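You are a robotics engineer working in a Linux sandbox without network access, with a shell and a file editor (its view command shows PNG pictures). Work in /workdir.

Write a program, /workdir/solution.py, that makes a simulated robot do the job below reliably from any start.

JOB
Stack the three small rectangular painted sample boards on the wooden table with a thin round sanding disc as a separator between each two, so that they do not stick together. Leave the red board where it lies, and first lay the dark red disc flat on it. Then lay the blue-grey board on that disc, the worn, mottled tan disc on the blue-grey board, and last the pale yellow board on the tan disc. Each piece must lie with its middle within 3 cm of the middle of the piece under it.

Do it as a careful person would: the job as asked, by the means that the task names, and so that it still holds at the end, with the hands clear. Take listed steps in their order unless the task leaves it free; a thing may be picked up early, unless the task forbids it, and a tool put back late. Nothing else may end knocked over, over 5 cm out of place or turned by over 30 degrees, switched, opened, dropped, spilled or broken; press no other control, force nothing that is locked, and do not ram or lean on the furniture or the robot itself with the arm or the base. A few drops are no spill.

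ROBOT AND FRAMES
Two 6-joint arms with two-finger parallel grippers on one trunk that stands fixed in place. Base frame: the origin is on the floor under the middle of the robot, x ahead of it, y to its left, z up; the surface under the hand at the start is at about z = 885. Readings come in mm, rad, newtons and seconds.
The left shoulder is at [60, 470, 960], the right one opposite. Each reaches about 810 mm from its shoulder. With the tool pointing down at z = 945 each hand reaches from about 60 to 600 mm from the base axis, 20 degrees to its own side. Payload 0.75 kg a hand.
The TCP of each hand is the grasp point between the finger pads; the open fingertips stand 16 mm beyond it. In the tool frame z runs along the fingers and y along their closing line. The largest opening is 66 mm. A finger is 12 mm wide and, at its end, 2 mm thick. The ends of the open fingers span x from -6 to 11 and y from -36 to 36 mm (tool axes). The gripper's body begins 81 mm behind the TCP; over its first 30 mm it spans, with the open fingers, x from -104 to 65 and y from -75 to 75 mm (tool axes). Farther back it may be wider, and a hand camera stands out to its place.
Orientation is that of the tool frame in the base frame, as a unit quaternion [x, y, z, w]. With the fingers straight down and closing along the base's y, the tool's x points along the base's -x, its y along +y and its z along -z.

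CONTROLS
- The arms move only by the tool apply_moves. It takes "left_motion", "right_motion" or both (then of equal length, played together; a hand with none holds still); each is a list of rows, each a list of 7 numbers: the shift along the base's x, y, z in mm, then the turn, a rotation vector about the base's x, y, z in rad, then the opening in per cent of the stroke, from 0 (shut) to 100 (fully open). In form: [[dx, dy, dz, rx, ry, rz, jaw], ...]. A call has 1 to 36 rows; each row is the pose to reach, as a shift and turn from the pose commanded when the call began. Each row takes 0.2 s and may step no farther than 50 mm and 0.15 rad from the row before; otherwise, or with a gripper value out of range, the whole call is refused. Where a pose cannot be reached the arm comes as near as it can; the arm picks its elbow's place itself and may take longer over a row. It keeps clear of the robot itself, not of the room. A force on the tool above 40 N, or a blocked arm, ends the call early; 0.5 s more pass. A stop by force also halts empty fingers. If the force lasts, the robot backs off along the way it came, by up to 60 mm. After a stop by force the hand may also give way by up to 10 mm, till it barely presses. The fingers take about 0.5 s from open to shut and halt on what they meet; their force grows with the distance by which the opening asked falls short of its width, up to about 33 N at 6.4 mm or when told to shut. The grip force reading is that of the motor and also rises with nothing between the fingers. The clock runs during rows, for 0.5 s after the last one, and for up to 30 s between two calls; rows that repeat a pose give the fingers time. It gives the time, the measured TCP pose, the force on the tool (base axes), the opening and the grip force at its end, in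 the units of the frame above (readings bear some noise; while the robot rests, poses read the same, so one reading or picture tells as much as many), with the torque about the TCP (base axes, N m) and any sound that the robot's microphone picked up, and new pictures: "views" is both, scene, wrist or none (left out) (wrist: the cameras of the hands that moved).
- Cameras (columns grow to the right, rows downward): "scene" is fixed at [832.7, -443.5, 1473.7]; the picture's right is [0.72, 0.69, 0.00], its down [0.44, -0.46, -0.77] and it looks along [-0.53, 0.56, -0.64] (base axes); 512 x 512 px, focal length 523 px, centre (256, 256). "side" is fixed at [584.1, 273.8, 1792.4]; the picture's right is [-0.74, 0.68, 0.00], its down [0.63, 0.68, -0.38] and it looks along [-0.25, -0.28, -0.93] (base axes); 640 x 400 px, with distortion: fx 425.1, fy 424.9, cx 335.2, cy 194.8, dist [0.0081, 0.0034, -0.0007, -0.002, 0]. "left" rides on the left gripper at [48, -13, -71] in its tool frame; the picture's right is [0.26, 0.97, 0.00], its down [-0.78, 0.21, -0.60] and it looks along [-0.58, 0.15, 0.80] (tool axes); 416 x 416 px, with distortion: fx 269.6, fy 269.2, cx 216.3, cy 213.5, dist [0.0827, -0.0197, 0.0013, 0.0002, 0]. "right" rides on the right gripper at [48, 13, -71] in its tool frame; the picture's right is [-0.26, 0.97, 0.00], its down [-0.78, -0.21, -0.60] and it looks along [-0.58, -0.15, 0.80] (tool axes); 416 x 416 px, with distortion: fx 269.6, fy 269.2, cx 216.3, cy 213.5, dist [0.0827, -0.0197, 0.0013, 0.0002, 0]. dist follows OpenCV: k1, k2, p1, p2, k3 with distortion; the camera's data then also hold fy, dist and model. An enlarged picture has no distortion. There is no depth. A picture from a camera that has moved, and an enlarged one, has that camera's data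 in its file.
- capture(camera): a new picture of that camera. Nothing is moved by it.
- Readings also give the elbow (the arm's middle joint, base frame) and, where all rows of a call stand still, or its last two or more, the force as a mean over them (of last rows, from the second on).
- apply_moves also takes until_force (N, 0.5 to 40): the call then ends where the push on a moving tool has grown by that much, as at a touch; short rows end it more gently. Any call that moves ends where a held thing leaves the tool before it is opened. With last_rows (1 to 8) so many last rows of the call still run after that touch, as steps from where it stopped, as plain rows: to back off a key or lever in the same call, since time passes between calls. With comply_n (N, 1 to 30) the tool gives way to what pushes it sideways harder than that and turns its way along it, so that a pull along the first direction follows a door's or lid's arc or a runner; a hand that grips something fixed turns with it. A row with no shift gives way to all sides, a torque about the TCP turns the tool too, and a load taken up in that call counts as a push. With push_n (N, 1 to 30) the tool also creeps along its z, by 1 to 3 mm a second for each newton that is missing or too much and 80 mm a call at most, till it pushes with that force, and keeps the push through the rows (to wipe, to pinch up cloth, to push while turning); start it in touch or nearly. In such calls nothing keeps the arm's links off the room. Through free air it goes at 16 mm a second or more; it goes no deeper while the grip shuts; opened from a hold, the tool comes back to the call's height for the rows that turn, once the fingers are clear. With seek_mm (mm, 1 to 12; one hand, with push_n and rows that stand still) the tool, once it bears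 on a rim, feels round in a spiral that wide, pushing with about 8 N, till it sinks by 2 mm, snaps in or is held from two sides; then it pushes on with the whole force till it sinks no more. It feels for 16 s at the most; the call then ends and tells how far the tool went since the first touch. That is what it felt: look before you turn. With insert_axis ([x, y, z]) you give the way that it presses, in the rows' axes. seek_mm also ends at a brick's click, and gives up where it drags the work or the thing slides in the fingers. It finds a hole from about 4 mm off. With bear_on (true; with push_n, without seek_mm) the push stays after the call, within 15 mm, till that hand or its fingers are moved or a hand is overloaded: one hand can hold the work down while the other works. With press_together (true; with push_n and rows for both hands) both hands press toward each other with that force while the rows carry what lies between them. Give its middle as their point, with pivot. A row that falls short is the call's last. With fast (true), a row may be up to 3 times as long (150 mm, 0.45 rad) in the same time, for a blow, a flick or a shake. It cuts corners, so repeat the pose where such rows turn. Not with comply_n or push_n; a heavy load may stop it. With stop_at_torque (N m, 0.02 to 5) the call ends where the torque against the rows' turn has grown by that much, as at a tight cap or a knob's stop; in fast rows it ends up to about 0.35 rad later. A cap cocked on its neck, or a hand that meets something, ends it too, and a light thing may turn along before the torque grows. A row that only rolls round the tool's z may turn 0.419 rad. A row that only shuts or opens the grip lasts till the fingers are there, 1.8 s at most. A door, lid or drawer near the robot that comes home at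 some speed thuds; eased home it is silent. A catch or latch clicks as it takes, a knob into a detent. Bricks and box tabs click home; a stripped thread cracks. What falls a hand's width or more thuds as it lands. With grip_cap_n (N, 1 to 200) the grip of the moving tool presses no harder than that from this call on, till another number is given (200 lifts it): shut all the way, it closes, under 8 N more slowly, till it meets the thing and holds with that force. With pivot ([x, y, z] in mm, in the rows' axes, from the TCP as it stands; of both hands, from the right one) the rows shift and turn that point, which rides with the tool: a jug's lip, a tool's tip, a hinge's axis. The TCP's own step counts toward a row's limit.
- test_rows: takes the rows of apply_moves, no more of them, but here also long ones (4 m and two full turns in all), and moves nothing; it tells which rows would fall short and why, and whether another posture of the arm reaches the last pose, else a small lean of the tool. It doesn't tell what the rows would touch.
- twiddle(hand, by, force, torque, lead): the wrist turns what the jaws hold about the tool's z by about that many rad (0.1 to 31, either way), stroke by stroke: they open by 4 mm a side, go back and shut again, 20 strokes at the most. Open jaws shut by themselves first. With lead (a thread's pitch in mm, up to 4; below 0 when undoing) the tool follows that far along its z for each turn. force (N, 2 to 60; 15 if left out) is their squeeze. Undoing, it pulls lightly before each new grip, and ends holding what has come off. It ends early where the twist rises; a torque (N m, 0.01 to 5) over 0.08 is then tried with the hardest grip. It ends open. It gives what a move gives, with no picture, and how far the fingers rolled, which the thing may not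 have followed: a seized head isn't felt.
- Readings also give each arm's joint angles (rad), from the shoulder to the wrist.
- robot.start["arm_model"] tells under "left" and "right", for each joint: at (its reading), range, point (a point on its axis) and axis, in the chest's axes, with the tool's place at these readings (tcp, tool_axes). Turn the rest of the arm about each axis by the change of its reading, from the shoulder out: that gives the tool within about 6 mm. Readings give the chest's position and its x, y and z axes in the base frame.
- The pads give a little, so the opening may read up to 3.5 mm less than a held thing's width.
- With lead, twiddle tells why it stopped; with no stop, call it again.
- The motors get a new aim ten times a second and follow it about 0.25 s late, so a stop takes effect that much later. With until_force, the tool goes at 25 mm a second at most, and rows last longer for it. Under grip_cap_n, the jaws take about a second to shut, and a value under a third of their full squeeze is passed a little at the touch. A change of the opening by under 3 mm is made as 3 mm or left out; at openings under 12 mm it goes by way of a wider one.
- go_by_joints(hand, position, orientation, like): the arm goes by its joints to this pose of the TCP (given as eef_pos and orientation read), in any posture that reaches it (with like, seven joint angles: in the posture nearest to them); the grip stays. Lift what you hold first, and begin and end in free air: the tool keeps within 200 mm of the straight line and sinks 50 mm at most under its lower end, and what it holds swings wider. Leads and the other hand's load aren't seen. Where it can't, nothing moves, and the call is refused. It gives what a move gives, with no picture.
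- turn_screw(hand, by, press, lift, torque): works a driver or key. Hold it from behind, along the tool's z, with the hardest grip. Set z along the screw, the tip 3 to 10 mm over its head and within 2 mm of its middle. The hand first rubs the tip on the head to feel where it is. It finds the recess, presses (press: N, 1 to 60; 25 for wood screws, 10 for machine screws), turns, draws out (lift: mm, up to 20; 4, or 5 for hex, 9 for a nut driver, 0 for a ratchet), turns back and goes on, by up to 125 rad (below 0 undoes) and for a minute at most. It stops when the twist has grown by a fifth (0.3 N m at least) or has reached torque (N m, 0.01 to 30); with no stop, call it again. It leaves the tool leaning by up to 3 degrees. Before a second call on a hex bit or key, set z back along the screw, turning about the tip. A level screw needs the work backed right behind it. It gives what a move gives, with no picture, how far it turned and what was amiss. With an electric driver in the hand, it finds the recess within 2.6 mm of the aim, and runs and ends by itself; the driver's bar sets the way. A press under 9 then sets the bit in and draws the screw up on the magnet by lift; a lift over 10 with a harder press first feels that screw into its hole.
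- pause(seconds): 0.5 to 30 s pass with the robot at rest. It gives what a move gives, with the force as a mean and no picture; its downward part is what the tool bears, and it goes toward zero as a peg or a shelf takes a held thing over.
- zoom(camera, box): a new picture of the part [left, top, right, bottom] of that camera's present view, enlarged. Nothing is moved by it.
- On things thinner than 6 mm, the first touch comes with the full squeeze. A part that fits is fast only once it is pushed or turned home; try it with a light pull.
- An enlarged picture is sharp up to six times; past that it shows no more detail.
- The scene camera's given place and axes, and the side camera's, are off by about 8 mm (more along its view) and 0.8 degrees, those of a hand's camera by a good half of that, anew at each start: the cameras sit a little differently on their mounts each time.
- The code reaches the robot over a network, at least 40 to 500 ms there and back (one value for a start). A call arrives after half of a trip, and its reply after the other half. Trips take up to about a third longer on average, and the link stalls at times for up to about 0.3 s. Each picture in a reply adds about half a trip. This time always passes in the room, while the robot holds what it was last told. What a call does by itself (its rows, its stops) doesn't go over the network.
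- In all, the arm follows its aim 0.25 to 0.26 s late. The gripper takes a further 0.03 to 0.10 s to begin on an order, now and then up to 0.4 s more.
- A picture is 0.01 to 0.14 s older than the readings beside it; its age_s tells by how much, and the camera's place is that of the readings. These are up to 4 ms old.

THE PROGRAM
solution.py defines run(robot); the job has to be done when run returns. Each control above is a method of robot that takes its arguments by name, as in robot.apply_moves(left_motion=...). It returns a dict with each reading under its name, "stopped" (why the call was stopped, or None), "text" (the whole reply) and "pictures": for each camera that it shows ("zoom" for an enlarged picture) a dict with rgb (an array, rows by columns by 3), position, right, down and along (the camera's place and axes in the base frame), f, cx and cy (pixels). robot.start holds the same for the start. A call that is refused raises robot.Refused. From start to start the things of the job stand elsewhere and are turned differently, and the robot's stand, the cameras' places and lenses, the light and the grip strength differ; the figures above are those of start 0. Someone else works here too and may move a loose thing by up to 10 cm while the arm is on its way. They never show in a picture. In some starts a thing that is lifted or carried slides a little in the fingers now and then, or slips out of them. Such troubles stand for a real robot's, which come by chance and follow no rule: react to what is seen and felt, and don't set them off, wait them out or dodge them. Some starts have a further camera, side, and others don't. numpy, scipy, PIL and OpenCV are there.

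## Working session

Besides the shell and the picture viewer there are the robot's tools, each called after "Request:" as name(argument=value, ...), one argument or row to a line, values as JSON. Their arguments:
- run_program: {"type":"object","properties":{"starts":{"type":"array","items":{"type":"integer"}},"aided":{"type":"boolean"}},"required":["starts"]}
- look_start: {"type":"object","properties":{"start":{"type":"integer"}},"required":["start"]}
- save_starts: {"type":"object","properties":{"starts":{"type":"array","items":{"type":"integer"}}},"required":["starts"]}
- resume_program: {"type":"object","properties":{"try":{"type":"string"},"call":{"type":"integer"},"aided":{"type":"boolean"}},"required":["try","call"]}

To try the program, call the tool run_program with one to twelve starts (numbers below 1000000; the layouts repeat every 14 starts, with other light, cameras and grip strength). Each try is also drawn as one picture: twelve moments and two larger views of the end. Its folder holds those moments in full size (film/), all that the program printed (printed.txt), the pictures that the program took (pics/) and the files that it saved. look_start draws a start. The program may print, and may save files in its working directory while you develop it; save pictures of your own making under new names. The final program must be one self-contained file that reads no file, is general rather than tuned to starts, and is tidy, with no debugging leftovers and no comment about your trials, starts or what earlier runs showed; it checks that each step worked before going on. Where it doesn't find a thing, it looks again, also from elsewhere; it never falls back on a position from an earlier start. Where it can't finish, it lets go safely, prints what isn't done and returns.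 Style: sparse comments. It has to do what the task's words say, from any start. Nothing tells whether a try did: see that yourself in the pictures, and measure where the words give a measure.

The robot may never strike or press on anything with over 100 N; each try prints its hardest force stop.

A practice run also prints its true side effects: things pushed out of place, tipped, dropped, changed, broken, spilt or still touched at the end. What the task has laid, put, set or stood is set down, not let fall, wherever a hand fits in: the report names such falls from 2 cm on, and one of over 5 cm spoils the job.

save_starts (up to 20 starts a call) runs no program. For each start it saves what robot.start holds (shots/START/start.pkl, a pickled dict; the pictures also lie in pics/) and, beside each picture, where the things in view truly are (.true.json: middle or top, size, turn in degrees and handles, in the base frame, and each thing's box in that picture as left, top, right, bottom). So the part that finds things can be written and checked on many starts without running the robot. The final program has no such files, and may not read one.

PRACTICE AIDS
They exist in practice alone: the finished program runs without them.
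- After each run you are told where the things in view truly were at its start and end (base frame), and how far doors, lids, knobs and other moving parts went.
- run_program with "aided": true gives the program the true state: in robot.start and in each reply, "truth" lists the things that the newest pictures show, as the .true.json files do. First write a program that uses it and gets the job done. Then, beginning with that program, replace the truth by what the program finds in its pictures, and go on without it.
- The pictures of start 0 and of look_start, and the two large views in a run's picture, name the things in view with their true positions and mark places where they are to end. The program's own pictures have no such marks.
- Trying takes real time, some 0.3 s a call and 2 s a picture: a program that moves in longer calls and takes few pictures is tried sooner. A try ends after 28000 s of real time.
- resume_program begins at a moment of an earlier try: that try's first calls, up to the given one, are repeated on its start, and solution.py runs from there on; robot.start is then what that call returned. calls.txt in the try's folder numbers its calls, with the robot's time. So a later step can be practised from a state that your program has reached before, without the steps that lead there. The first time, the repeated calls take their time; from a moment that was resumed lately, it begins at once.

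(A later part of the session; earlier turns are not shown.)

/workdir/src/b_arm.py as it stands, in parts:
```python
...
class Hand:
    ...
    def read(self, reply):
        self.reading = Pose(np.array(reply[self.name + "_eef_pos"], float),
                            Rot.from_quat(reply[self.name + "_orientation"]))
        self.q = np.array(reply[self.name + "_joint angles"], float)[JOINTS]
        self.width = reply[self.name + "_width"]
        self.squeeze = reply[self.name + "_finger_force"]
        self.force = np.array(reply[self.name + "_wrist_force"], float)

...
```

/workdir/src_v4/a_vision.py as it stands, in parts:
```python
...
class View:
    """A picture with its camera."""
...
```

```bash
cd /workdir && sed -n 1,420p src/c_job.py
```

```text
OVERHANG = 43.0
DEPTH = 33.0
SHORT = 8.0
GOOD, ALLOWED = 25.0, 29.0
TRIES = 12
INWARD = flat(0)


def chord(piece, pose, direction):
    """From the middle to the rim along a direction."""
    if piece.round:
        return piece.length / 2
    d = np.abs(unit(pose.R.inv().apply(direction)[:2])) + 1e-6
    return min(piece.length / 2 / d[0], piece.width / 2 / d[1])


def extent(piece, pose, direction):
    return float(((outline(piece, pose)[0] - pose.p) @ direction).max())


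def outside(piece, pose, points):
    """How far points lie outside a flat piece (below 0: inside), seen from above."""
    local = ((points - pose.p) @ pose.R.as_matrix())[..., :2]
    if piece.round:
        return np.linalg.norm(local, axis=-1) - piece.length / 2
    d = np.abs(local) - [piece.length / 2, piece.width / 2]
    return np.linalg.norm(np.maximum(d, 0), axis=-1) + np.minimum(d.max(-1), 0)


def level(count):
    """The height of the top of so many pieces in the stack."""
    return TABLE + sum(piece.thick for piece in ORDER[:count])


def leave_tilt(piece):
    """A disc clings to a flat finger, and a board shoots off a steep one."""
    return np.radians(46 if piece.round else 32)


def find(view, piece, z, near=None, radius=None):
    for guess, score in candidates(view, piece, z, near, radius):
        if score < 0.4:
            break
        scale = view.focal[0] / np.linalg.norm(guess.p - view.pos)
        pose, support = settle(view, piece, guess, (6, 6, 0, 0, 0, 0.08), max(5, 6 * scale))
        log("   find", piece.name, float(score), support)
        if score > 0.62 or support > 0.5:
            return pose
    return None


class Job:
    def __init__(self, robot):
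        self.robot = robot
        self.hands = [Hand(robot, "left"), Hand(robot, "right")]
        self.scene_shift = np.zeros(3)
        self.scene = None
        self.edge = None
        self.poses = {}
        self.strokes = dict.fromkeys(ORDER, 0)
        self.lifted = set()
        self.stacked = 1

    # Seeing

    def overview(self):
        self.scene = View(self.robot.capture(camera="scene")["pictures"]["scene"])
        self.scene.pos += self.scene_shift
        self.scene.find_wood()

    def close_up(self, *points, margin=115.0):
        scene = self.scene
        uv = scene.project(np.array(points))
        half = margin * scene.focal[0] / ((points[0] - scene.pos) @ scene.axes[2])
        size = min(np.ptp(uv, axis=0).max() + 2 * half, scene.size.min())
        corner = np.clip((uv.min(0) + uv.max(0) - size) / 2, 0, scene.size - size)
        box = [int(v) for v in (*corner, *(corner + size))]
        view = View(self.robot.zoom(camera="scene", box=box)["pictures"]["zoom"])
        view.pos += self.scene_shift
        view.wood = scene.wood
        return view

    def views(self):
        """The last overview, then a new one, the side camera and each hand's from above."""
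        yield self.scene
        yield self.close_up(np.array([450.0, 50, TABLE]), margin=360)
        if "side" in self.robot.start["pictures"]:
            view = View(self.robot.capture(camera="side")["pictures"]["side"])
            view.find_wood()
            yield view
        for hand in self.hands:
            hand.go(np.array([340.0, 290 * hand.side, 1130]), grip_frame(hand.side, PRESS_TILT, 0), 100)
            view = hand.view()
            hand.park()
            yield view

    def search(self, piece, z):
        return next(filter(None, (find(view, piece, z) for view in self.views())), None)

    def look(self, piece, near, radius, hand=None):
        """Finds a piece close to a point, failing that with the hand's camera."""
        pose = find(self.close_up(near, margin=85 + radius), piece, near[2], near, radius)
        if pose is not None and gap(pose.p, near) > radius - 5:
            # A match at the border of the search may be only part of the piece.
            pose = find(self.close_up(pose.p, margin=150), piece, near[2], pose.p, 65)
        if pose is None and hand is not None:
            pose = find(hand.view(), piece, near[2], near, radius)
            log("   wrist look", poses={piece: pose})
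        return pose

    def calibrate(self):
        """Brings the fixed camera's idea of the table into line with the sizes and the hands."""
        starts = [(hand.view(self.robot.start["pictures"][hand.name]), hand.p) for hand in self.hands]
        for hand in self.hands:
            hand.park()
        self.overview()

        def in_sight():
            found = ((piece, find(self.scene, piece, TABLE + piece.thick)) for piece in ORDER)
            return [(piece, pose) for piece, pose in found if pose is not None]

        heights, shifts = [], []
        for piece, pose in in_sight():
            loose, support = settle(self.close_up(pose.p), piece, pose, (30, 30, 30, 0.06, 0.06, 0.08), 16)
            log("height", piece.name, pose.p[2] - loose.p[2], support)
            if support > 0.6:
                heights.append(pose.p[2] - loose.p[2])
        self.scene_shift = np.median(heights or [0]) * UP
        self.scene.pos += self.scene_shift
        things = in_sight()
        for view, pivot in starts:
            shown = [(piece, pose) for piece, pose in things if view.shows(view.project(pose.p), 30)]
            if shown:
                x, support = fit_widely(view, shown, [], pivot, (18, 18, 5, 0.04, 0.04, 0.04))
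                log("start fit", x[:3], np.degrees(x[3:]), support)
                if sum(support) > 1.0:
                    shifts.append(x[:3] * [1, 1, 0])
        if shifts:
            self.scene_shift += np.mean(shifts, axis=0)
        log("shift", self.scene_shift)

    def survey_edge(self):
        """Finds the table's front edge, first roughly and then in a close-up of each half."""
        self.overview()
        lines = (find_table_edge(view, np.array([305, 40, TABLE]), 115, 340, 0.5) for view in self.views())
        rough = next(filter(None, lines), None)
        if rough is None:
            raise Trouble("the table's front edge is not in sight")
        xs = []
        for y in (-140, 140):
            view = self.close_up(on_edge(rough, y - 140), on_edge(rough, y + 140), margin=15)
            xs.append(on_edge(find_table_edge(view, on_edge(rough, y), 18, 140, 0.25) or rough, y)[0])
        self.edge = (np.mean(xs), (xs[1] - xs[0]) / 280)
        log("edge", rough[0], 1000 * rough[1], self.edge[0], 1000 * self.edge[1])

    def inside_edge(self, point):
        return point[0] - on_edge(self.edge, point[1])[0]

    def room(self, piece, point):
        """From a point to the nearest of the other pieces."""
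        return min(outside(other, pose, point) for other, pose in self.poses.items() if other != piece)

    def overlap(self, piece, pose):
        """How far a piece reaches over the stack, seen from above."""
        points = np.vstack([outline(piece, pose)[0], pose.p])
        return -min(outside(other, self.poses[other], points).min() for other in ORDER[:self.stacked])

    def on_stack(self, piece):
        return piece in self.lifted and piece in self.poses and self.overlap(piece, self.poses[piece]) > 0

    def review(self):
        """Finds the loose pieces and the top of the stack, and counts what is stacked."""
        self.overview()
        for piece in ORDER[self.stacked:]:
            pose = self.search(piece, TABLE + piece.thick)
            if pose is not None:
                self.poses[piece] = pose
            else:
                self.poses.pop(piece, None)
        top, piece = ORDER[self.stacked - 1:self.stacked + 1]
        if self.on_stack(piece):
            pose = find(self.scene, top, level(self.stacked))
            log("covered top", poses={top: pose})
            if pose is not None and gap(pose.p, self.poses[piece].p) > 45 and gap(pose.p, self.poses[top].p) > 25:
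                self.move_top(pose)
        else:
            pose = self.search(top, level(self.stacked))
            if pose is None:
                raise Trouble(f"the {top.name} is not in sight")
            self.poses.setdefault(top, pose)
            self.move_top(pose)
        if ORDER[self.stacked] in self.poses:
            self.inspect(ORDER[self.stacked])
        log("review", poses=self.poses)

    def trace_under(self, view, lower, upper):
        """Finds a partly covered piece, close to where it lay, by the rest of its rim."""
        pose = self.poses[lower]
        rim = outline(lower, pose)
        bare = outside(upper, self.poses[upper], rim[0]) > 0
        if bare.mean() < 0.15:
            return None
        contour = tuple(v[bare] for v in rim) + (view.unlike(lower),)
        x, support = fit(view, [contour], pose.p, (8, 8, 0, 0, 0, 0), (30, 20, 10, 5, 3))
        log("under", x[:3], support, poses={lower: moved(pose, x, pose.p)})
        return moved(pose, x, pose.p) if support[0] > 0.35 else None

    def inspect(self, piece):
        """Takes a close look at the next piece, and counts it if it lies well on the stack."""
        top, seen = ORDER[self.stacked - 1], self.poses[piece]
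        if not self.on_stack(piece):
            self.poses[piece] = self.look(piece, seen.p, 20) or seen
            return
        view = self.close_up(seen.p, self.poses[top].p)
        if top.round:
            # A board can take the disc under it along.
            self.poses[top] = self.trace_under(view, top, piece) or self.poses[top]
        pose = find(view, piece, level(self.stacked + 1), seen.p, 40)
        log("laid", pose and pose.p - self.poses[top].p, poses={piece: pose})
        off = np.inf if pose is None else gap(pose.p, self.poses[top].p)
        if off > 38:
            pose = settle(view, piece, seen, (12, 12, 8, 0.12, 0.12, 0.08), 16)[0]
            log("off", pose.p - self.poses[top].p, self.overlap(piece, pose), poses={piece: pose})
        leans = pose.R.apply(UP)[2] < np.cos(0.04)
        if self.overlap(piece, pose) < (2 if leans else 25):
            self.lifted.discard(piece)
            return
        self.poses[piece] = pose
        if off < GOOD or (off < ALLOWED and self.plan_shove(piece) is None):
            self.stacked += 1

    def move_top(self, pose):
        """Takes in the top piece's place. The stack went along, unless the piece under it was left behind."""
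        *lower, top = ORDER[:self.stacked]
        shift = pose.p - self.poses[top].p
        self.poses[top] = pose
        if lower and np.linalg.norm(shift) > 15:
            under = self.trace_under(self.close_up(self.poses[lower[-1]].p), lower[-1], top)
            log("left behind", shift, poses={lower[-1]: under})
            if under is not None and gap(under.p, pose.p) > ALLOWED:
                self.stacked -= 1
                return
        for piece in lower:
            self.poses[piece] = self.poses[piece]._replace(p=self.poses[piece].p + shift)

    # Sliding

    def pick_heading(self, piece, pose):
        normal = -np.arctan(self.edge[1])
        if piece.round:
            return normal
        x = pose.R.apply([1, 0, 0])
        skew = (np.arctan2(x[1], x[0]) - normal + np.pi / 4) % (np.pi / 2) - np.pi / 4
        return normal + np.clip(skew, -0.25, 0.25)

    def rest_inside(self, piece, pose):
        """How far inside the edge the middle stays when the piece overhangs."""
        return max(20.0, chord(piece, pose, flat(self.pick_heading(piece, pose))) - OVERHANG)

    def slide_route(self, hand, piece):
        """The points by which a piece slides past the others to the edge, and the cost of that way."""
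        pose = self.poses[piece]
        rim = outline(piece, pose)[0][::2] - pose.p
        others = [(other, where) for other, where in self.poses.items() if other != piece]

        def cost(route):
            path = polyline(np.array([pose.p] + route), 12.0)[0]
            length = np.cumsum(np.linalg.norm(np.diff(path, axis=0, prepend=[pose.p]), axis=1))
            squeeze = 0.0
            for other, where in others:
                now = outside(other, where, pose.p + rim).min()
                room = outside(other, where, path[:, None] + rim).min(axis=1)
                squeeze += np.maximum(np.minimum(20, now + 0.2 * length - 2) - room, 0).sum()
            y = hand.side * route[-1][1]
            return length[-1] + 0.35 * abs(y - 190) + 0.6 * max(0, y - 210) + 12 * squeeze, squeeze

        inside = self.rest_inside(piece, pose)
        goals = [on_edge(self.edge, y) + [inside, 0, piece.thick]
                 for y in hand.side * np.r_[np.clip(hand.side * pose.p[1], 0, 255), 0:256:15]]
        routes = [[goal] for goal in goals]
        best = min(routes, key=cost)
        if cost(best)[1] > 3:
            vias = [pose.p + r * flat(a) for r in (45, 90, 150) for a in np.arange(0, 6.28, np.pi / 6)]
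            routes += [[via, goal] for via in vias for goal in goals[::2]
                       if self.inside_edge(via) > 40 and -260 < via[1] < 360]
            best = min(routes, key=cost)
        return best, cost(best)[0]

    def at_edge(self, hand, piece, slack=9):
        pose = self.poses[piece]
        return self.inside_edge(pose.p) < self.rest_inside(piece, pose) + slack and -45 < hand.side * pose.p[1] < 270 + slack

    def align(self, hand, piece):
        """Corrects the hand's pose by its views of a piece and the table's edge, till a far and a near one agree."""
        pose, far, R, fitted = self.poses[piece], hand.p, hand.R, False
        line = edge_line(self.edge, pose.p[1] - 220, pose.p[1] + 220)
        for closer in (0, 30, 10, 30):
            if closer:
                hand.go(far + R.apply(closer * UP), R, step=14)
            view = hand.view()
            clear = (outside(piece, pose, line[0]) > 6) & view.shows(view.project(line[0]), -40)
            edge = [tuple(v[clear] for v in line) + (view.not_table(),)] if clear.sum() > 5 else []
            x, support = fit_widely(view, [(piece, pose)], edge, hand.p, (10, 10, 10, 0.05, 0.05, 0.05))
            agrees, fitted = fitted and np.linalg.norm(x[:3]) < 8, support[0] > 0.5
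            if fitted:
                hand.correct(x)
            log("wrist", hand.error.p, np.degrees(hand.error.R.as_rotvec()), support, "x", x[:3])
            if fitted and agrees:
                return
        raise Trouble(f"the {hand.name} camera does not show the {piece.name} clearly")

    def touch_down(self, hand, piece, spot, R):
        """Presses the shut fingertips on a spot on or beside the piece, if that still lies where it did."""
        pose = self.poses[piece]
        tcp = spot - R.apply(FINGERTIP)
        over = tcp + (pose.p[2] - spot[2]) * UP
        near_rim = outside(piece, pose, spot) > -25
        watch = pose.p - R.apply([-15, 0, 120]) if near_rim else over + 50 * UP
        hand.follow([(watch + 20 * UP, R, 100), (watch, R, 100)])
        now = self.look(piece, pose.p, 25, hand)
        log("hover", hand.p - tcp, poses={piece: now})
        if now is None or gap(now.p, pose.p) > 10:
            raise Trouble(f"the {piece.name} has moved")
        if near_rim:
            self.align(hand, piece)
        hand.shut_empty()
        hand.go(over + 22 * UP, R, within=2.5 if near_rim else 4)
        hand.press(tcp[2])

    def plan_stroke(self, hand, piece):
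        """The spot to press on, the hand's frame, and the way that the piece goes in one stroke, or None."""
        pose = self.poses[piece]
        route = self.slide_route(hand, piece)[0]
        back = unit(pose.p - route[0])
        plans = [(pose.p + max(14, 30 - self.inside_edge(pose.p)) * INWARD, route)]
        if self.inside_edge(pose.p) > 130:
            short_way = [pose.p - min(75, gap(pose.p, route[0])) * back]
            plans.append((pose.p - (chord(piece, pose, back) - 28) * back, short_way))
        if self.strokes[piece] >= (1 if piece.round else 3):
            behind = pose.p + (chord(piece, pose, back) + 9) * back - piece.thick * UP
            if self.room(piece, behind) > 12:
                plans.insert(0, (behind, route[:1]))
        for elbow in (1.05, 0.7):
            for spot, way in plans:
                R = hand.press_frame([spot] + [point + spot - pose.p for point in way], elbow)
                if R is not None:
                    return spot, R, way
        return None

    def slide(self, hand, piece):
        """One stroke toward the front edge. If the fingertips slip on the face, later ones go behind the rim."""
        pose, plan = self.poses[piece], self.plan_stroke(hand, piece)
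        if plan is None:
            raise Trouble(f"the {hand.name} hand cannot reach the {piece.name}")
        spot, R, way = plan
        log("stroke", spot - pose.p, way)
        self.touch_down(hand, piece, spot, R)
        self.strokes[piece] += 1
        hold = (pose.p - hand.p) * [1, 1, 0]
        spare = np.clip(self.inside_edge(pose.p) - self.inside_edge(way[-1]), 0, 20)
        for point in way[:-1] + [way[-1] + spare * INWARD]:
            hand.drag(point - hold)
        expected = np.array([*(hand.p + hold)[:2], pose.p[2]])
        now = self.look(piece, expected + 0.08 * (pose.p - expected), 40, hand)
        log("dragged", expected, poses={piece: now})
        if now is None:
            raise Trouble(f"the {piece.name} did not follow the fingertips")
        # However much the piece seems to lag, its middle must stay on the table.
        need = self.inside_edge(now.p) - self.inside_edge(way[-1])
        rest = -np.clip(need + 2, 0, spare + 16) * INWARD
        hand.drag(hand.p + rest)
        hand.let_up()
        hand.forget_error()
        self.poses[piece] = now._replace(p=now.p + 0.9 * rest)

    def shoves(self, piece):
        """Pushes that mend a piece resting askew on the stack, as (cost, point on the rim, direction, length).

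        It goes home if it is well on the top piece, and otherwise off to the side.
        """
        pose, top = self.poses[piece], self.poses[ORDER[self.stacked - 1]]
        x, off = pose.R.apply([1, 0, 0]), gap(pose.p, top.p)
        for turn in np.arange(0, 360, 15 if piece.round else 90):
            way = flat(np.arctan2(x[1], x[0]) + np.radians(turn))
            rim = np.array([*pose.p[:2], TABLE]) - chord(piece, pose, way) * way
            pushes = []
            for length in np.arange(-8, 160, 2.0):
                finger, end = rim + (length - 6) * way, pose._replace(p=pose.p + length * way)
                if self.room(piece, finger) < 8 or self.inside_edge(finger) < 8:
                    break
                if gap(end.p, top.p) + 5 < off < 85:
                    pushes.append((max(8, gap(end.p, top.p)) + 0.05 * length + 300 * (off > 60), rim, way, length))
                elif self.overlap(piece, end) < -10 and way @ (pose.p - top.p) > -15 and self.inside_edge(end.p) > 25:
                    pushes.append((100 + length, rim, way, length))
            if pushes:
                yield min(pushes, key=lambda push: push[0])

    def plan_shove(self, piece):
        for _, rim, way, length in sorted(self.shoves(piece), key=lambda push: push[0]):
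            start, end = rim - 14 * way, rim + (length - 5) * way
            for elbow in (1.05, 0.7):
                for hand in self.hands:
                    R = hand.press_frame([start, end], elbow, across=way)
                    if R is not None:
                        return hand, R, start, end
        return None

    def shove(self, hand, piece, R, start, end):
        """Pushes a piece by its rim with the fingers' upright side: pressing on it would drag the stack."""
        log("shove", hand.name, start, end, np.degrees(np.arctan2(*R.apply(UP)[1::-1])))
        self.touch_down(hand, piece, start, R)
        hand.skim(end - R.apply(FINGERTIP))

    # Picking and laying

    def pick(self, hand, piece):
        """Lifts the overhang on the lower finger, pivoting on the far end, and shuts the jaws."""
        pose = self.poses[piece]
```

```bash
cd /workdir && sed -n 420,1000p src/c_job.py
```

```text
        pose = self.poses[piece]
        heading = self.pick_heading(piece, pose)
        ahead = flat(heading)

        def near_end(pose):
            return pose.p - chord(piece, pose, ahead) * ahead - piece.thick * UP

        p, R, _ = hand.on_lower_finger(near_end(pose) - 84 * ahead + 54 * UP, DEPTH, GRIP_TILT, heading, 100)
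        p = p + R.apply([32, 0, 0])
        hand.follow([(p + 30 * UP, R, 100), (p, R, 100)])
        pose = self.look(piece, pose.p, 30)
        log("at edge", pose and self.inside_edge(pose.p), poses={piece: pose})
        if pose is None:
            raise Trouble(f"the {piece.name} is not at the edge")
        self.poses[piece] = pose
        if not self.at_edge(hand, piece, 13):
            raise Trouble(f"the {piece.name} does not overhang enough")
        near = near_end(pose)
        depth = min(DEPTH, (-self.inside_edge(near) - 9) / np.cos(GRIP_TILT))
        self.align(hand, piece)

        def under(forward, height, jaw=100):
            return hand.on_lower_finger(near + forward * ahead + height * UP, depth, GRIP_TILT, heading, jaw)

        behind = under(-depth - 20, -4)
        hand.go(*behind, step=14, within=3)
        hand.way_out = [behind]
        hand.go(*under(0, -11), step=8, within=2)
        hand.way_out.insert(0, under(0, -11))
        self.lifted.add(piece)
        span = chord(piece, pose, ahead) + extent(piece, pose, ahead)
        height = span * np.sin(GRIP_TILT) + 5 - (STROKE - piece.thick) / 2 * np.cos(GRIP_TILT)
        hand.follow([under(2, 10), under(span - np.sqrt(span ** 2 - height ** 2) + 2, height)], 7.0)
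        log("lifted", truth=piece)
        hand.set_jaw(85, 70, 55, 40, 25, 0, 0)
        hand.way_out = []
        log("shut", hand.width, hand.squeeze, hand.empty, "depth", depth, truth=piece)
        if not hand.holds():
            raise Trouble(f"the jaws missed the {piece.name}")
        tipped = Rot.from_rotvec(GRIP_TILT * np.cross(UP, ahead)) * pose.R
        middle = [3.6, hand.side * piece.thick / 2, TIP - depth + chord(piece, pose, ahead)]
        hand.grip = Pose(np.array(middle), R.inv() * tipped)

    def see_held(self, hand, piece, view, slid=False):
        """Corrects the hand's pose and its grip by the piece that it holds."""
        guess = hand.held
        x, support = fit_widely(view, [(piece, guess)], [], guess.p, (12, 12, 12, 0.06, 0.06, 0.08))
        pose = moved(guess, x, guess.p)
        log("held", x[:3], np.degrees(x[3:]), support, hand.width, hand.squeeze, poses={piece: pose})
        if not hand.holds():
            raise Trouble(f"the {piece.name} has slipped out")
        if support[0] < 0.45:
            raise Trouble(f"the {piece.name} is not seen in the hand")
        normal = pose.R.apply(UP)
        lean = Rot.from_rotvec(np.cross(guess.R.apply(UP), normal))
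        miss = pose.p - hand.p - (lean * hand.R).apply(hand.grip.p)
        if slid or np.linalg.norm(np.cross(miss, normal)) > 11:
            miss = normal * (miss @ normal)
        hand.error = Pose(hand.error.p + miss, lean * hand.error.R)
        hand.grip = Pose(hand.R.inv().apply(pose.p - hand.p), hand.R.inv() * pose.R)

    def floor(self, points):
        """The height of the table or the stack under each point."""
        heights = np.full(len(points), TABLE)
        for piece in ORDER[:self.stacked]:
            heights[outside(piece, self.poses[piece], points) < 0] = self.poses[piece].p[2]
        return heights

    def above(self, hand, piece, target, heading, height=None):
        """The hand's pose that holds the piece a little short of the target.

        Its far end is so high above the target, or else it just touches what is under it.
        """
        R = grip_frame(hand.side, GRIP_TILT, heading)
        middle = target - SHORT * flat(heading)
        rim = outline(piece, Pose(np.zeros(3), R * hand.grip.R))[0]
        face = middle + np.vstack([k * rim for k in np.linspace(1, 0.5, 16)])
        rise = ((self.floor(face) if height is None else target[2] + height) - face[:, 2]).max()
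        return middle + rise * UP + R.apply([0, hand.side * piece.thick, 0] - hand.grip.p), R

    def lay_heading(self, hand, piece, target):
        """The straightest heading in which the hand can lay a piece there, or None."""
        for elbow in (1.05, 0.6):
            for heading in -hand.side * np.radians([0, 12, 24, 36, 48]):
                poses = (hand.on_lower_finger(target - 62 * flat(heading) + height * UP, DEPTH, tilt, heading, 90)
                         for height, tilt in ((70, GRIP_TILT), (28, leave_tilt(piece))))
                if all(hand.reaches(p, R, elbow) for p, R, _ in poses):
                    return heading
        return None

    def carry(self, hand, piece):
        """Brings the piece over the stack, looking at both on the way. Gives the heading."""
        top = ORDER[self.stacked - 1]
        hand.follow([(hand.p + 12 * UP + 6 * INWARD, hand.R, 0), (hand.p + 14 * UP + 25 * INWARD, hand.R, 0)], 10.0)
        self.see_held(hand, piece, self.close_up(hand.held.p), slid=True)
        for short in (85, 120, 150):
            target = self.poses[top].p
            heading = self.lay_heading(hand, piece, target)
            if heading is None:
                raise Trouble(f"the {hand.name} hand cannot reach the stack")
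            p, R = self.above(hand, piece, target - short * flat(heading), heading, 18)
            hand.follow([(hand.p + max(0, p[2] - hand.p[2]) * UP, hand.R, 0), (p, R, 0)], 18.0)
            pose = self.look(top, target, 20) or self.look(top, target, 115)
            log("target", poses={top: pose})
            if pose is not None:
                self.move_top(pose)
                if piece != ORDER[self.stacked]:
                    raise Trouble(f"the {top.name} has come off the stack")
                if gap(pose.p, target) < 15:
                    break
        else:
            raise Trouble(f"the {top.name} is not seen where it lay")
        hand.go(*self.above(hand, piece, pose.p, heading, 14), step=14, within=4)
        self.see_held(hand, piece, self.close_up(hand.held.p))
        return heading

    def aim(self):
        """The middle of the top piece, drawn a little toward that of the lowest so that errors do not add up."""
        top = self.poses[ORDER[self.stacked - 1]].p
        return top + np.clip(0.4 * (self.poses[RED_BOARD].p - top), -6, 6) * [1, 1, 0]

    def lay(self, hand, piece, target, heading):
        """Sets the far end down, opens, and lowers the near end on the lower finger."""
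        ahead = flat(heading)
        p, R = self.above(hand, piece, target, heading)
        hand.go(p + 6 * UP, R, step=6, within=2.5)
        hand.go(p - 1.5 * UP, R, step=4)
        log("down", np.degrees(heading), hand.p - p, truth=piece)
        half = chord(piece, hand.grip, UP)
        depth = float(np.clip(TIP - hand.grip.p[2] + half, 8, 45))
        hand.set_jaw(22, 34, 46, 58, 70, 80, 90)
        log("opened", "depth", depth, truth=piece)
        hand.grip = None
        end = target - (half + 2) * ahead + (8 + depth * np.sin(leave_tilt(piece))) * UP
        p, R, _ = hand.on_lower_finger(end, depth, leave_tilt(piece), heading, 90)
        hand.way_out = [(p - (depth + 25) * ahead + 12 * UP, R, 90)]
        log("lower by", p - hand.p)
        hand.follow([(p, R, 90)], 5.0, 0.04)
        log("low", hand.p - p, truth=piece)
        hand.follow([(p - (depth + 14) * ahead, R, 90)], 4.0)
        log("back", hand.p - p, truth=piece)
        hand.follow([(p - (depth + 26) * ahead + 14 * UP, R, 90), (p - (depth + 33) * ahead + 60 * UP, R, 90)], 14.0)
        hand.way_out = []

    def put_aside(self, hand, piece):
        """Lays what the hand holds on the nearest clear patch of the table."""
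        here = hand.held.p
        spots = [np.array([self.edge[0] + x, hand.side * y, TABLE])
                 for x in range(70, 200, 20) for y in range(0, 300, 20)]
        spot = min(spots, key=lambda spot: gap(spot, here) + 20 * max(0, 85 - self.room(piece, spot)))
        heading = self.lay_heading(hand, piece, spot) or 0.0
        hand.go(*self.above(hand, piece, spot, heading, level(self.stacked) - TABLE + 14), step=14)
        self.lay(hand, piece, spot, heading)

    def stack(self, hand, piece):
        if not self.at_edge(hand, piece):
            self.slide(hand, piece)
        if self.at_edge(hand, piece):
            self.pick(hand, piece)
            heading = self.carry(hand, piece)
            self.lay(hand, piece, self.aim(), heading)

    def get_clear(self, hand, piece):
        """Puts down what the hand still holds and takes it out of the way."""
        for _ in range(3):
            try:
                if hand.grip is not None and hand.holds():
                    self.put_aside(hand, piece)
                hand.withdraw()
                return
            except Trouble as trouble:
                print(f"While getting clear: {trouble}.")
        raise Trouble(f"the {hand.name} hand cannot get clear")

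    def choose_hand(self, piece):
        """The hand with the easier way, of those that reach the piece and the stack."""
        def rank(hand):
            ready = self.at_edge(hand, piece)
            return (not ready and self.plan_stroke(hand, piece) is None,
                    self.lay_heading(hand, piece, self.aim()) is None,
                    not ready, self.slide_route(hand, piece)[1])

        return min(self.hands, key=rank)

    def attempt(self, piece):
        plan = self.plan_shove(piece) if self.on_stack(piece) else [self.choose_hand(piece)]
        if plan is None:
            raise Trouble(f"the {piece.name} lies askew on the stack and cannot be pushed into place")
        hand, *push = plan
        try:
            if push:
                self.shove(hand, piece, *push)
            else:
                self.stack(hand, piece)
        except Trouble as trouble:
            print(f"While at the {piece.name}: {trouble}.")
        self.get_clear(hand, piece)

    def work(self):
        self.calibrate()
        self.survey_edge()
        self.review()
        tries = dict.fromkeys(ORDER, 0)
        while self.stacked < len(ORDER):
            piece = ORDER[self.stacked]
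            if piece not in self.poses:
                raise Trouble(f"the {piece.name} is not in sight")
            if tries[piece] == TRIES:
                raise Trouble(f"the {piece.name} could not be laid in {TRIES} tries")
            tries[piece] += 1
            self.attempt(piece)
            self.review()


def run(robot):
    job = Job(robot)
    try:
        job.work()
    except Trouble as trouble:
        print(f"Stopped: {trouble}. Not stacked: {', '.join(piece.name for piece in ORDER[job.stacked:])}.")
        return
    for lower, upper in zip(ORDER, ORDER[1:]):
        off = gap(job.poses[lower].p, job.poses[upper].p)
        print(f"The {upper.name} lies {off:.0f} mm from the middle of the {lower.name}"
              + (": too far." if off > 30 else "."))
```

```bash
cd /workdir && cat dev/t_wood.py dev/t_tone2.py dev/lib.py dev/build.sh dev/dbg.py dev/score.py dev/show.sh; nproc; ls shots | tr '\n' ' '
```

```text
exec(open('/workdir/dev/t_tone2.py').read().split("def one"+"(s)")[0])
S,R=pickle.load(open('/workdir/dev/tone2.pkl','rb'))
def one(s):
    St=load(s); res={}
    for cam in ('scene','side','left','right'):
        v=View(St['pictures'][cam])
        x, y = np.meshgrid(np.arange(320, 760, 6.0), np.arange(-340, 420, 6.0))
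        uv = v.project(np.dstack([x, y, np.full_like(x, TABLE)]))
        tone = sample(v.tone, uv)[v.shows(uv)]
        w = tone[(tone[:, 1] < -0.25) & (tone[:, 0] < 0.6) & (tone[:, 2] > 3.9)]
        o=[np.median(w,axis=0)]
        for q in (70,50,30): o.append(np.median(w[w[:,1]<np.percentile(w[:,1],q)],axis=0))
        k=w[:,1]+0.9*w[:,0]
        for q in (70,50,30,15): o.append(np.median(w[k<np.percentile(k,q)],axis=0))
        res[cam]=np.array(o)
    return res
with Pool(2) as p: W=p.map(one,S)
for j in range(8):
    print('--- option',j)
    for k,piece in enumerate(ORDER):
        T={cam:np.array([r[cam][1][k,:3]+r[cam][0]-w[cam][j] for r,w in zip(R,W)]) for cam in ('scene','side','left','right')}
        m=np.nanmedian(np.vstack(list(T.values())),axis=0)
        print(f'{piece.name:18s}',m,*[f"{cam} {np.nanpercentile(np.linalg.norm((T[cam]-m)*piece.weight,axis=1),[50,95,100])}" for cam in T if np.isfinite(T[cam]).any()])
import sys,re,os; sys.path.insert(0,'/workdir/dev')
from lib import *
from multiprocessing import Pool
cv2.setNumThreads(1)
exec(open('/workdir/src/a_vision.py').read()+open('/workdir/src/b_arm.py').read()+open('/workdir/src/c_job.py').read())
def log(*a,**k): pass
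np.set_printoptions(precision=2,suppress=True,linewidth=200)
N=['brick','new','slate','used','straw']
def layout(s):
    T=list(truth(s%14).values())
    P={}
    for piece,n in zip(ORDER,N):
        t=[t for t in T if t['name'].startswith(n)][0]; P[piece]=Pose(np.array([*t['centre'][:2],TABLE+piece.thick]),Rot.from_rotvec(np.radians(t['yaw']+90)*UP))
    return P
STARTS=sorted(int(s) for s in os.listdir('/workdir/shots'))
def one(s):
    S=load(s); P=layout(s); res={}
    for cam in ('scene','side','left','right'):
        if cam not in S['pictures']: continue
        v=View(S['pictures'][cam]); v.find_wood(); out=[]
        for piece in ORDER:
            pts=outline(piece,P[piece])[0]; uv=v.project(np.vstack([P[piece].p+k*(pts-P[piece].p) for k in (.15,.3,.45)]))
            t=sample(v.tone,uv); ok=v.shows(uv)&(t[:,2]>v.wood[2]-.8)
            out.append([*(np.median(t[ok],axis=0)-v.wood),ok.mean()] if ok.mean()>.8 else [np.nan]*4)
        res[cam]=(v.wood,np.array(out))
    return res
if __name__=='__main__':
    with Pool(2) as p: R=p.map(one,STARTS)
    pickle.dump((STARTS,R),open('/workdir/dev/tone2.pkl','wb'))
    for cam in ('scene','side','left','right'):
        ss=[s for s,r in zip(STARTS,R) if cam in r]; A=np.array([r[cam][1] for r in R if cam in r]); W=np.array([r[cam][0] for r in R if cam in r]); print('=====',cam,len(A),W.mean(0),W.std(0))
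        for k,piece in enumerate(ORDER):
            far=np.linalg.norm((A[:,k,:3]-piece.tone)*piece.weight,axis=1); ok=np.isfinite(far)
            if not ok.any(): continue
            print(piece.name,ok.sum(),'median',np.nanmedian(A[:,k,:3],0),'far pct',np.nanpercentile(far,[50,90,97,100]))
            if cam=='scene':
                for i in np.argsort(-np.nan_to_num(far))[:5]: print('      ',ss[i],A[i,k,:3],W[i])
import pickle,json,glob,numpy as np,cv2
def load(s): return pickle.load(open(f'/workdir/shots/{s}/start.pkl','rb'))
def truth(s):
    T={}
    for f in glob.glob(f'/workdir/shots/{s}/pics/*.true.json'):
        for t in json.load(open(f))['things']: T[t['name']]=t
    return T
def project(p,P):
    P=np.asarray(P,float); d=P-np.asarray(p['position'])
    z=d@np.asarray(p['along']); x=d@np.asarray(p['right'])/z; y=d@np.asarray(p['down'])/z
    if p.get('dist') is not None:
        k1,k2,p1,p2,k3=p['dist']; r=x*x+y*y; g=1+k1*r+k2*r*r+k3*r**3
        x,y=x*g+2*p1*x*y+p2*(r+2*x*x),y*g+p1*(r+2*y*y)+2*p2*x*y
    return np.stack([p['cx']+p['f']*x,p['cy']+p.get('fy',p['f'])*y],-1)
def top(p,z,x0=0,x1=800,y0=-600,y1=600,s=2.0):
    X,Y=np.meshgrid(np.arange(x0,x1,s),np.arange(y0,y1,s),indexing='ij')
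    uv=project(p,np.stack([X,Y,np.full_like(X,z,dtype=float)],-1)).astype(np.float32)
    return cv2.remap(p['rgb'],uv[...,0]-.5,uv[...,1]-.5,cv2.INTER_LINEAR)
def pic(path):
    d=json.load(open(path+'.json')); d['rgb']=cv2.imread(path+'.png')[...,::-1].copy(); return d
#!/bin/bash
cd /workdir
cat src/a_vision.py src/b_arm.py src/c_job.py dev/dbg.py > solution.py
python3 -c "import runpy; runpy.run_path('solution.py')"


# ---- development tail
_R = {}
_NAMES = dict(zip(ORDER, ['brick', 'new', 'slate', 'used', 'straw']))
np.set_printoptions(precision=1, suppress=True, linewidth=220)
def _true(piece):
    for t in _R.get('truth') or []:
        if t['name'].startswith(_NAMES[piece]): return t
def _box(piece):
    v = _R['job'].scene; c = np.array(_true(piece)['centre']); h = [h for h in _R['job'].hands if h.p[2] < 1020]
    c = h[0].p + [35, 0, -20] if h else c
    uv = v.project(c); half = 120 * v.focal[0] / np.linalg.norm(c - v.pos)
    k = np.clip(uv - half, 0, v.size - 2 * half)
    return [int(x) for x in (*k, *(k + 2 * half))]
_init = Job.__init__
def _job_init(self, robot):
    _init(self, robot); _R['job'] = self
Job.__init__ = _job_init
def _fmt(a):
    if isinstance(a, float): return f'{a:.2f}'
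    if isinstance(a, (list, tuple)): return '(' + ' '.join(_fmt(v) for v in a) + ')'
    return str(a)
_DEEP = False
def _out(s):
    with open('log.txt', 'a') as f: f.write(s + '\n')
_print = print
def print(*a):
    s = ' '.join(str(v) for v in a); _out(s); _print(s[:100])
def log(*a, poses=None, truth=None):
    out = f"[{_R['n']} {_R.get('clock', 0):.0f}s] " + ' '.join(_fmt(v) for v in a)
    if truth is not None and _R.get("aided") and _DEEP:
        _R['robot'].zoom(camera='scene', box=_box(truth)); t = _true(truth)
        out += f" TRUE {t and (t['centre'], t['yaw'], t['tilt'])}"
    for piece, pose in (poses or {}).items():
        t = _true(piece)
        if pose is None: out += f' {_NAMES[piece]}=None'; continue
        c = pose.p - pose.R.apply([0, 0, piece.thick / 2]); tilt = np.degrees(np.arccos(min(1, pose.R.apply(UP)[2])))
        out += f" {_NAMES[piece]}={c}" + (f" tilt {tilt:.0f}" if tilt > .5 else '') + (f" err{c - t['centre']} y{t['yaw']:.0f} t{t['tilt']}" if t else '')
    _out(out)
class _Spy:
    def __init__(s, r): s._r = r; s.start = r.start; s.Refused = r.Refused
    def __getattr__(s, k):
        f = getattr(s._r, k)
        def g(**kw):
            _R['n'] += 1
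            o = f(**kw)
            if o.get('truth') is not None: _R['truth'] = o['truth']
            if 'clock' in o: _R['clock'] = o['clock']
            if o.get('stopped'): _out('STOPPED ' + o['stopped'])
            for line in o['text'].split('\n'):
                if 'reach' in line or 'sound' in line or 'thud' in line: print('NOTE', _R['n'], line)
            return o
        return g
_run = run
def run(robot):
    _R.update(n=0, robot=_Spy(robot), aided='truth' in robot.start, truth=robot.start.get('truth'))
    _run(_R['robot'])
import sys,re,glob,numpy as np
for d in sorted(glob.glob(f'/workdir/runs/{sys.argv[1]}_*')):
    L=open(d+'/log.txt').read() if glob.glob(d+'/log.txt') else ''
    laid=re.findall(r'laid (\[.*?\]|None)',L)
    print(d.split('/')[-1], ' '.join(re.sub(r'\s+',' ',x) for x in laid), 'strokes',L.count(' stroke '),'edge',re.findall(r'at edge (\d+)',L))
#!/bin/bash
# show.sh run-prefix pattern
for d in /workdir/runs/$1*; do echo "== $d"; f=$d/log.txt; [ -f $f ] || f=$d/printed.txt; grep -E "$2" $f | grep -v '   find' | cut -c1-${W:-190}; done
2
0 1 10 11 12 13 140005 140008 2 3 4 5 501369 512241 6 600000 600001 600002 600003 600004 600005 600006 600007 600008 600009 600010 600011 600012 600013 600014 600015 600016 600017 600018 600019 600020 600021 600022 600023 600024 600025 600026 600027 600028 600029 600030 600031 600032 600033 600034 600035 600036 600037 600038 600039 600040 600041 600042 600043 600044 600045 600046 600047 600048 600049 600050 600051 600052 600053 600054 600055 600056 600057 600058 600059 600060 600061 600062 600063 600064 600065 600066 600067 600068 600069 600070 600071 600072 600073 600074 600075 600076 600077 600078 600079 600080 600081 600082 600083 600084 600085 600086 600087 600088 600089 600090 600091 600092 600093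 600094 600095 600096 600097 600098 600099 600100 600101 600102 600103 600104 600105 600106 600107 600108 600109 600110 600111 600112 600113 600114 600115 7 8 9 
```

```bash
cd /workdir && cp -r src src_v5 && python3 - <<'E'
s=open('dev/t_wood.py').read()
s=s.replace("        v=View(St['pictures'][cam])\n","        res[cam]=np.full((8,3),np.nan)\n        if cam not in St['pictures']: continue\n        v=View(St['pictures'][cam])\n")
s=s.replace("        o=[np.median(w,axis=0)]\n","        if len(w)<60: continue\n        o=[np.median(w,axis=0)]\n")
s=s.replace("for r,w in zip(R,W)])","for r,w in zip(R,W) if cam in r])")
open('dev/t_wood.py','w').write(s)
E
time python3 dev/t_wood.py 2>&1 | grep -v Warn
```

```text
--- option 0
red board          [ 0.39  0.19 -0.32] scene [0.03 0.09 0.25] side [0.02 0.05 0.2 ] left [0.05 0.09 0.13] right [0.25 0.27 0.27]
dark red disc      [ 0.36  0.19 -0.43] scene [0.03 0.06 0.08] side [0.02 0.05 0.1 ] left [0.03 0.05 0.07]
blue-grey board    [-0.36  0.58 -0.23] scene [0.05 0.1  0.16] side [0.03 0.08 0.16] left [0.04 0.16 0.37]
tan disc           [-0.01  0.18 -0.02] scene [0.04 0.11 0.17] side [0.02 0.08 0.14] right [0.03 0.06 0.07]
pale yellow board  [-0.16  0.01  0.16] scene [0.03 0.06 0.14] side [0.02 0.07 0.12] right [0.02 0.05 0.06]
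--- option 1
red board          [ 0.38  0.21 -0.3 ] scene [0.02 0.09 0.25] side [0.02 0.05 0.2 ] left [0.03 0.08 0.12] right [0.23 0.26 0.26]
dark red disc      [ 0.35  0.22 -0.42] scene [0.04 0.08 0.12] side [0.02 0.05 0.07] left [0.03 0.06 0.07]
blue-grey board    [-0.37  0.61 -0.22] scene [0.05 0.1  0.15] side [0.03 0.08 0.15] left [0.05 0.16 0.38]
tan disc           [-0.01  0.21 -0.02] scene [0.05 0.12 0.18] side [0.02 0.06 0.13] right [0.04 0.06 0.08]
pale yellow board  [-0.17  0.03  0.16] scene [0.04 0.1  0.14] side [0.02 0.06 0.11] right [0.02 0.05 0.06]
--- option 2
red board          [ 0.35  0.23 -0.26] scene [0.03 0.1  0.23] side [0.02 0.05 0.19] left [0.02 0.05 0.09] right [0.2  0.23 0.23]
dark red disc      [ 0.33  0.24 -0.38] scene [0.05 0.11 0.14] side [0.02 0.06 0.09] left [0.04 0.07 0.08]
blue-grey board    [-0.39  0.63 -0.19] scene [0.06 0.12 0.15] side [0.03 0.08 0.14] left [0.06 0.16 0.38]
tan disc           [-0.03  0.23  0.01] scene [0.06 0.15 0.21] side [0.03 0.07 0.11] right [0.05 0.07 0.09]
pale yellow board  [-0.18  0.06  0.19] scene [0.08 0.16 0.2 ] side [0.03 0.09 0.13] right [0.03 0.06 0.08]
--- option 3
red board          [ 0.3   0.26 -0.19] scene [0.03 0.08 0.2 ] side [0.02 0.07 0.17] left [0.03 0.06 0.07] right [0.16 0.18 0.18]
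dark red disc      [ 0.28  0.26 -0.32] scene [0.06 0.11 0.13] side [0.03 0.07 0.09] left [0.06 0.09 0.12]
blue-grey board    [-0.44  0.65 -0.13] scene [0.07 0.12 0.15] side [0.03 0.09 0.15] left [0.07 0.17 0.4 ]
tan disc           [-0.08  0.25  0.07] scene [0.08 0.16 0.2 ] side [0.03 0.08 0.12] right [0.08 0.1  0.11]
pale yellow board  [-0.23  0.08  0.25] scene [0.07 0.14 0.21] side [0.05 0.1  0.15] right [0.1  0.14 0.17]
--- option 4
red board          [ 0.41  0.2  -0.35] scene [0.02 0.09 0.25] side [0.02 0.05 0.2 ] left [0.05 0.09 0.13] right [0.25 0.27 0.27]
dark red disc      [ 0.37  0.2  -0.46] scene [0.03 0.06 0.09] side [0.02 0.05 0.13] left [0.02 0.04 0.06]
blue-grey board    [-0.35  0.6  -0.26] scene [0.05 0.09 0.15] side [0.03 0.07 0.17] left [0.04 0.16 0.37]
tan disc           [ 0.01  0.19 -0.05] scene [0.04 0.1  0.17] side [0.02 0.05 0.15] right [0.03 0.05 0.06]
pale yellow board  [-0.15  0.02  0.13] scene [0.03 0.06 0.15] side [0.02 0.07 0.11] right [0.02 0.05 0.06]
--- option 5
red board          [ 0.41  0.21 -0.35] scene [0.02 0.09 0.24] side [0.02 0.06 0.22] left [0.05 0.09 0.13] right [0.25 0.27 0.27]
dark red disc      [ 0.38  0.21 -0.46] scene [0.03 0.06 0.08] side [0.02 0.04 0.14] left [0.02 0.04 0.05]
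blue-grey board    [-0.34  0.6  -0.26] scene [0.05 0.09 0.14] side [0.03 0.07 0.18] left [0.05 0.16 0.37]
tan disc           [ 0.01  0.2  -0.06] scene [0.05 0.1  0.16] side [0.02 0.05 0.13] right [0.03 0.05 0.06]
pale yellow board  [-0.14  0.03  0.12] scene [0.03 0.05 0.15] side [0.02 0.06 0.12] right [0.02 0.05 0.06]
--- option 6
red board          [ 0.42  0.22 -0.36] scene [0.02 0.1  0.24] side [0.02 0.06 0.25] left [0.05 0.1  0.13] right [0.25 0.28 0.28]
dark red disc      [ 0.38  0.22 -0.47] scene [0.03 0.06 0.09] side [0.02 0.04 0.13] left [0.03 0.04 0.05]
blue-grey board    [-0.34  0.62 -0.27] scene [0.05 0.09 0.15] side [0.03 0.07 0.17] left [0.05 0.16 0.38]
tan disc           [ 0.02  0.21 -0.07] scene [0.05 0.09 0.12] side [0.02 0.05 0.11] right [0.04 0.06 0.07]
pale yellow board  [-0.13  0.04  0.1 ] scene [0.03 0.06 0.14] side [0.02 0.04 0.09] right [0.02 0.05 0.06]
--- option 7
red board          [ 0.43  0.23 -0.38] scene [0.03 0.09 0.26] side [0.02 0.06 0.27] left [0.06 0.11 0.14] right [0.23 0.28 0.28]
dark red disc      [ 0.39  0.23 -0.48] scene [0.03 0.05 0.08] side [0.02 0.04 0.13] left [0.02 0.03 0.04]
blue-grey board    [-0.33  0.62 -0.29] scene [0.05 0.08 0.15] side [0.03 0.07 0.17] left [0.04 0.16 0.37]
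tan disc           [ 0.03  0.22 -0.1 ] scene [0.05 0.08 0.09] side [0.02 0.05 0.1 ] right [0.06 0.12 0.14]
pale yellow board  [-0.12  0.04  0.08] scene [0.03 0.08 0.15] side [0.02 0.05 0.07] right [0.04 0.18 0.21]
real	0m2.983s
user	0m4.803s
sys	0m0.824s
```

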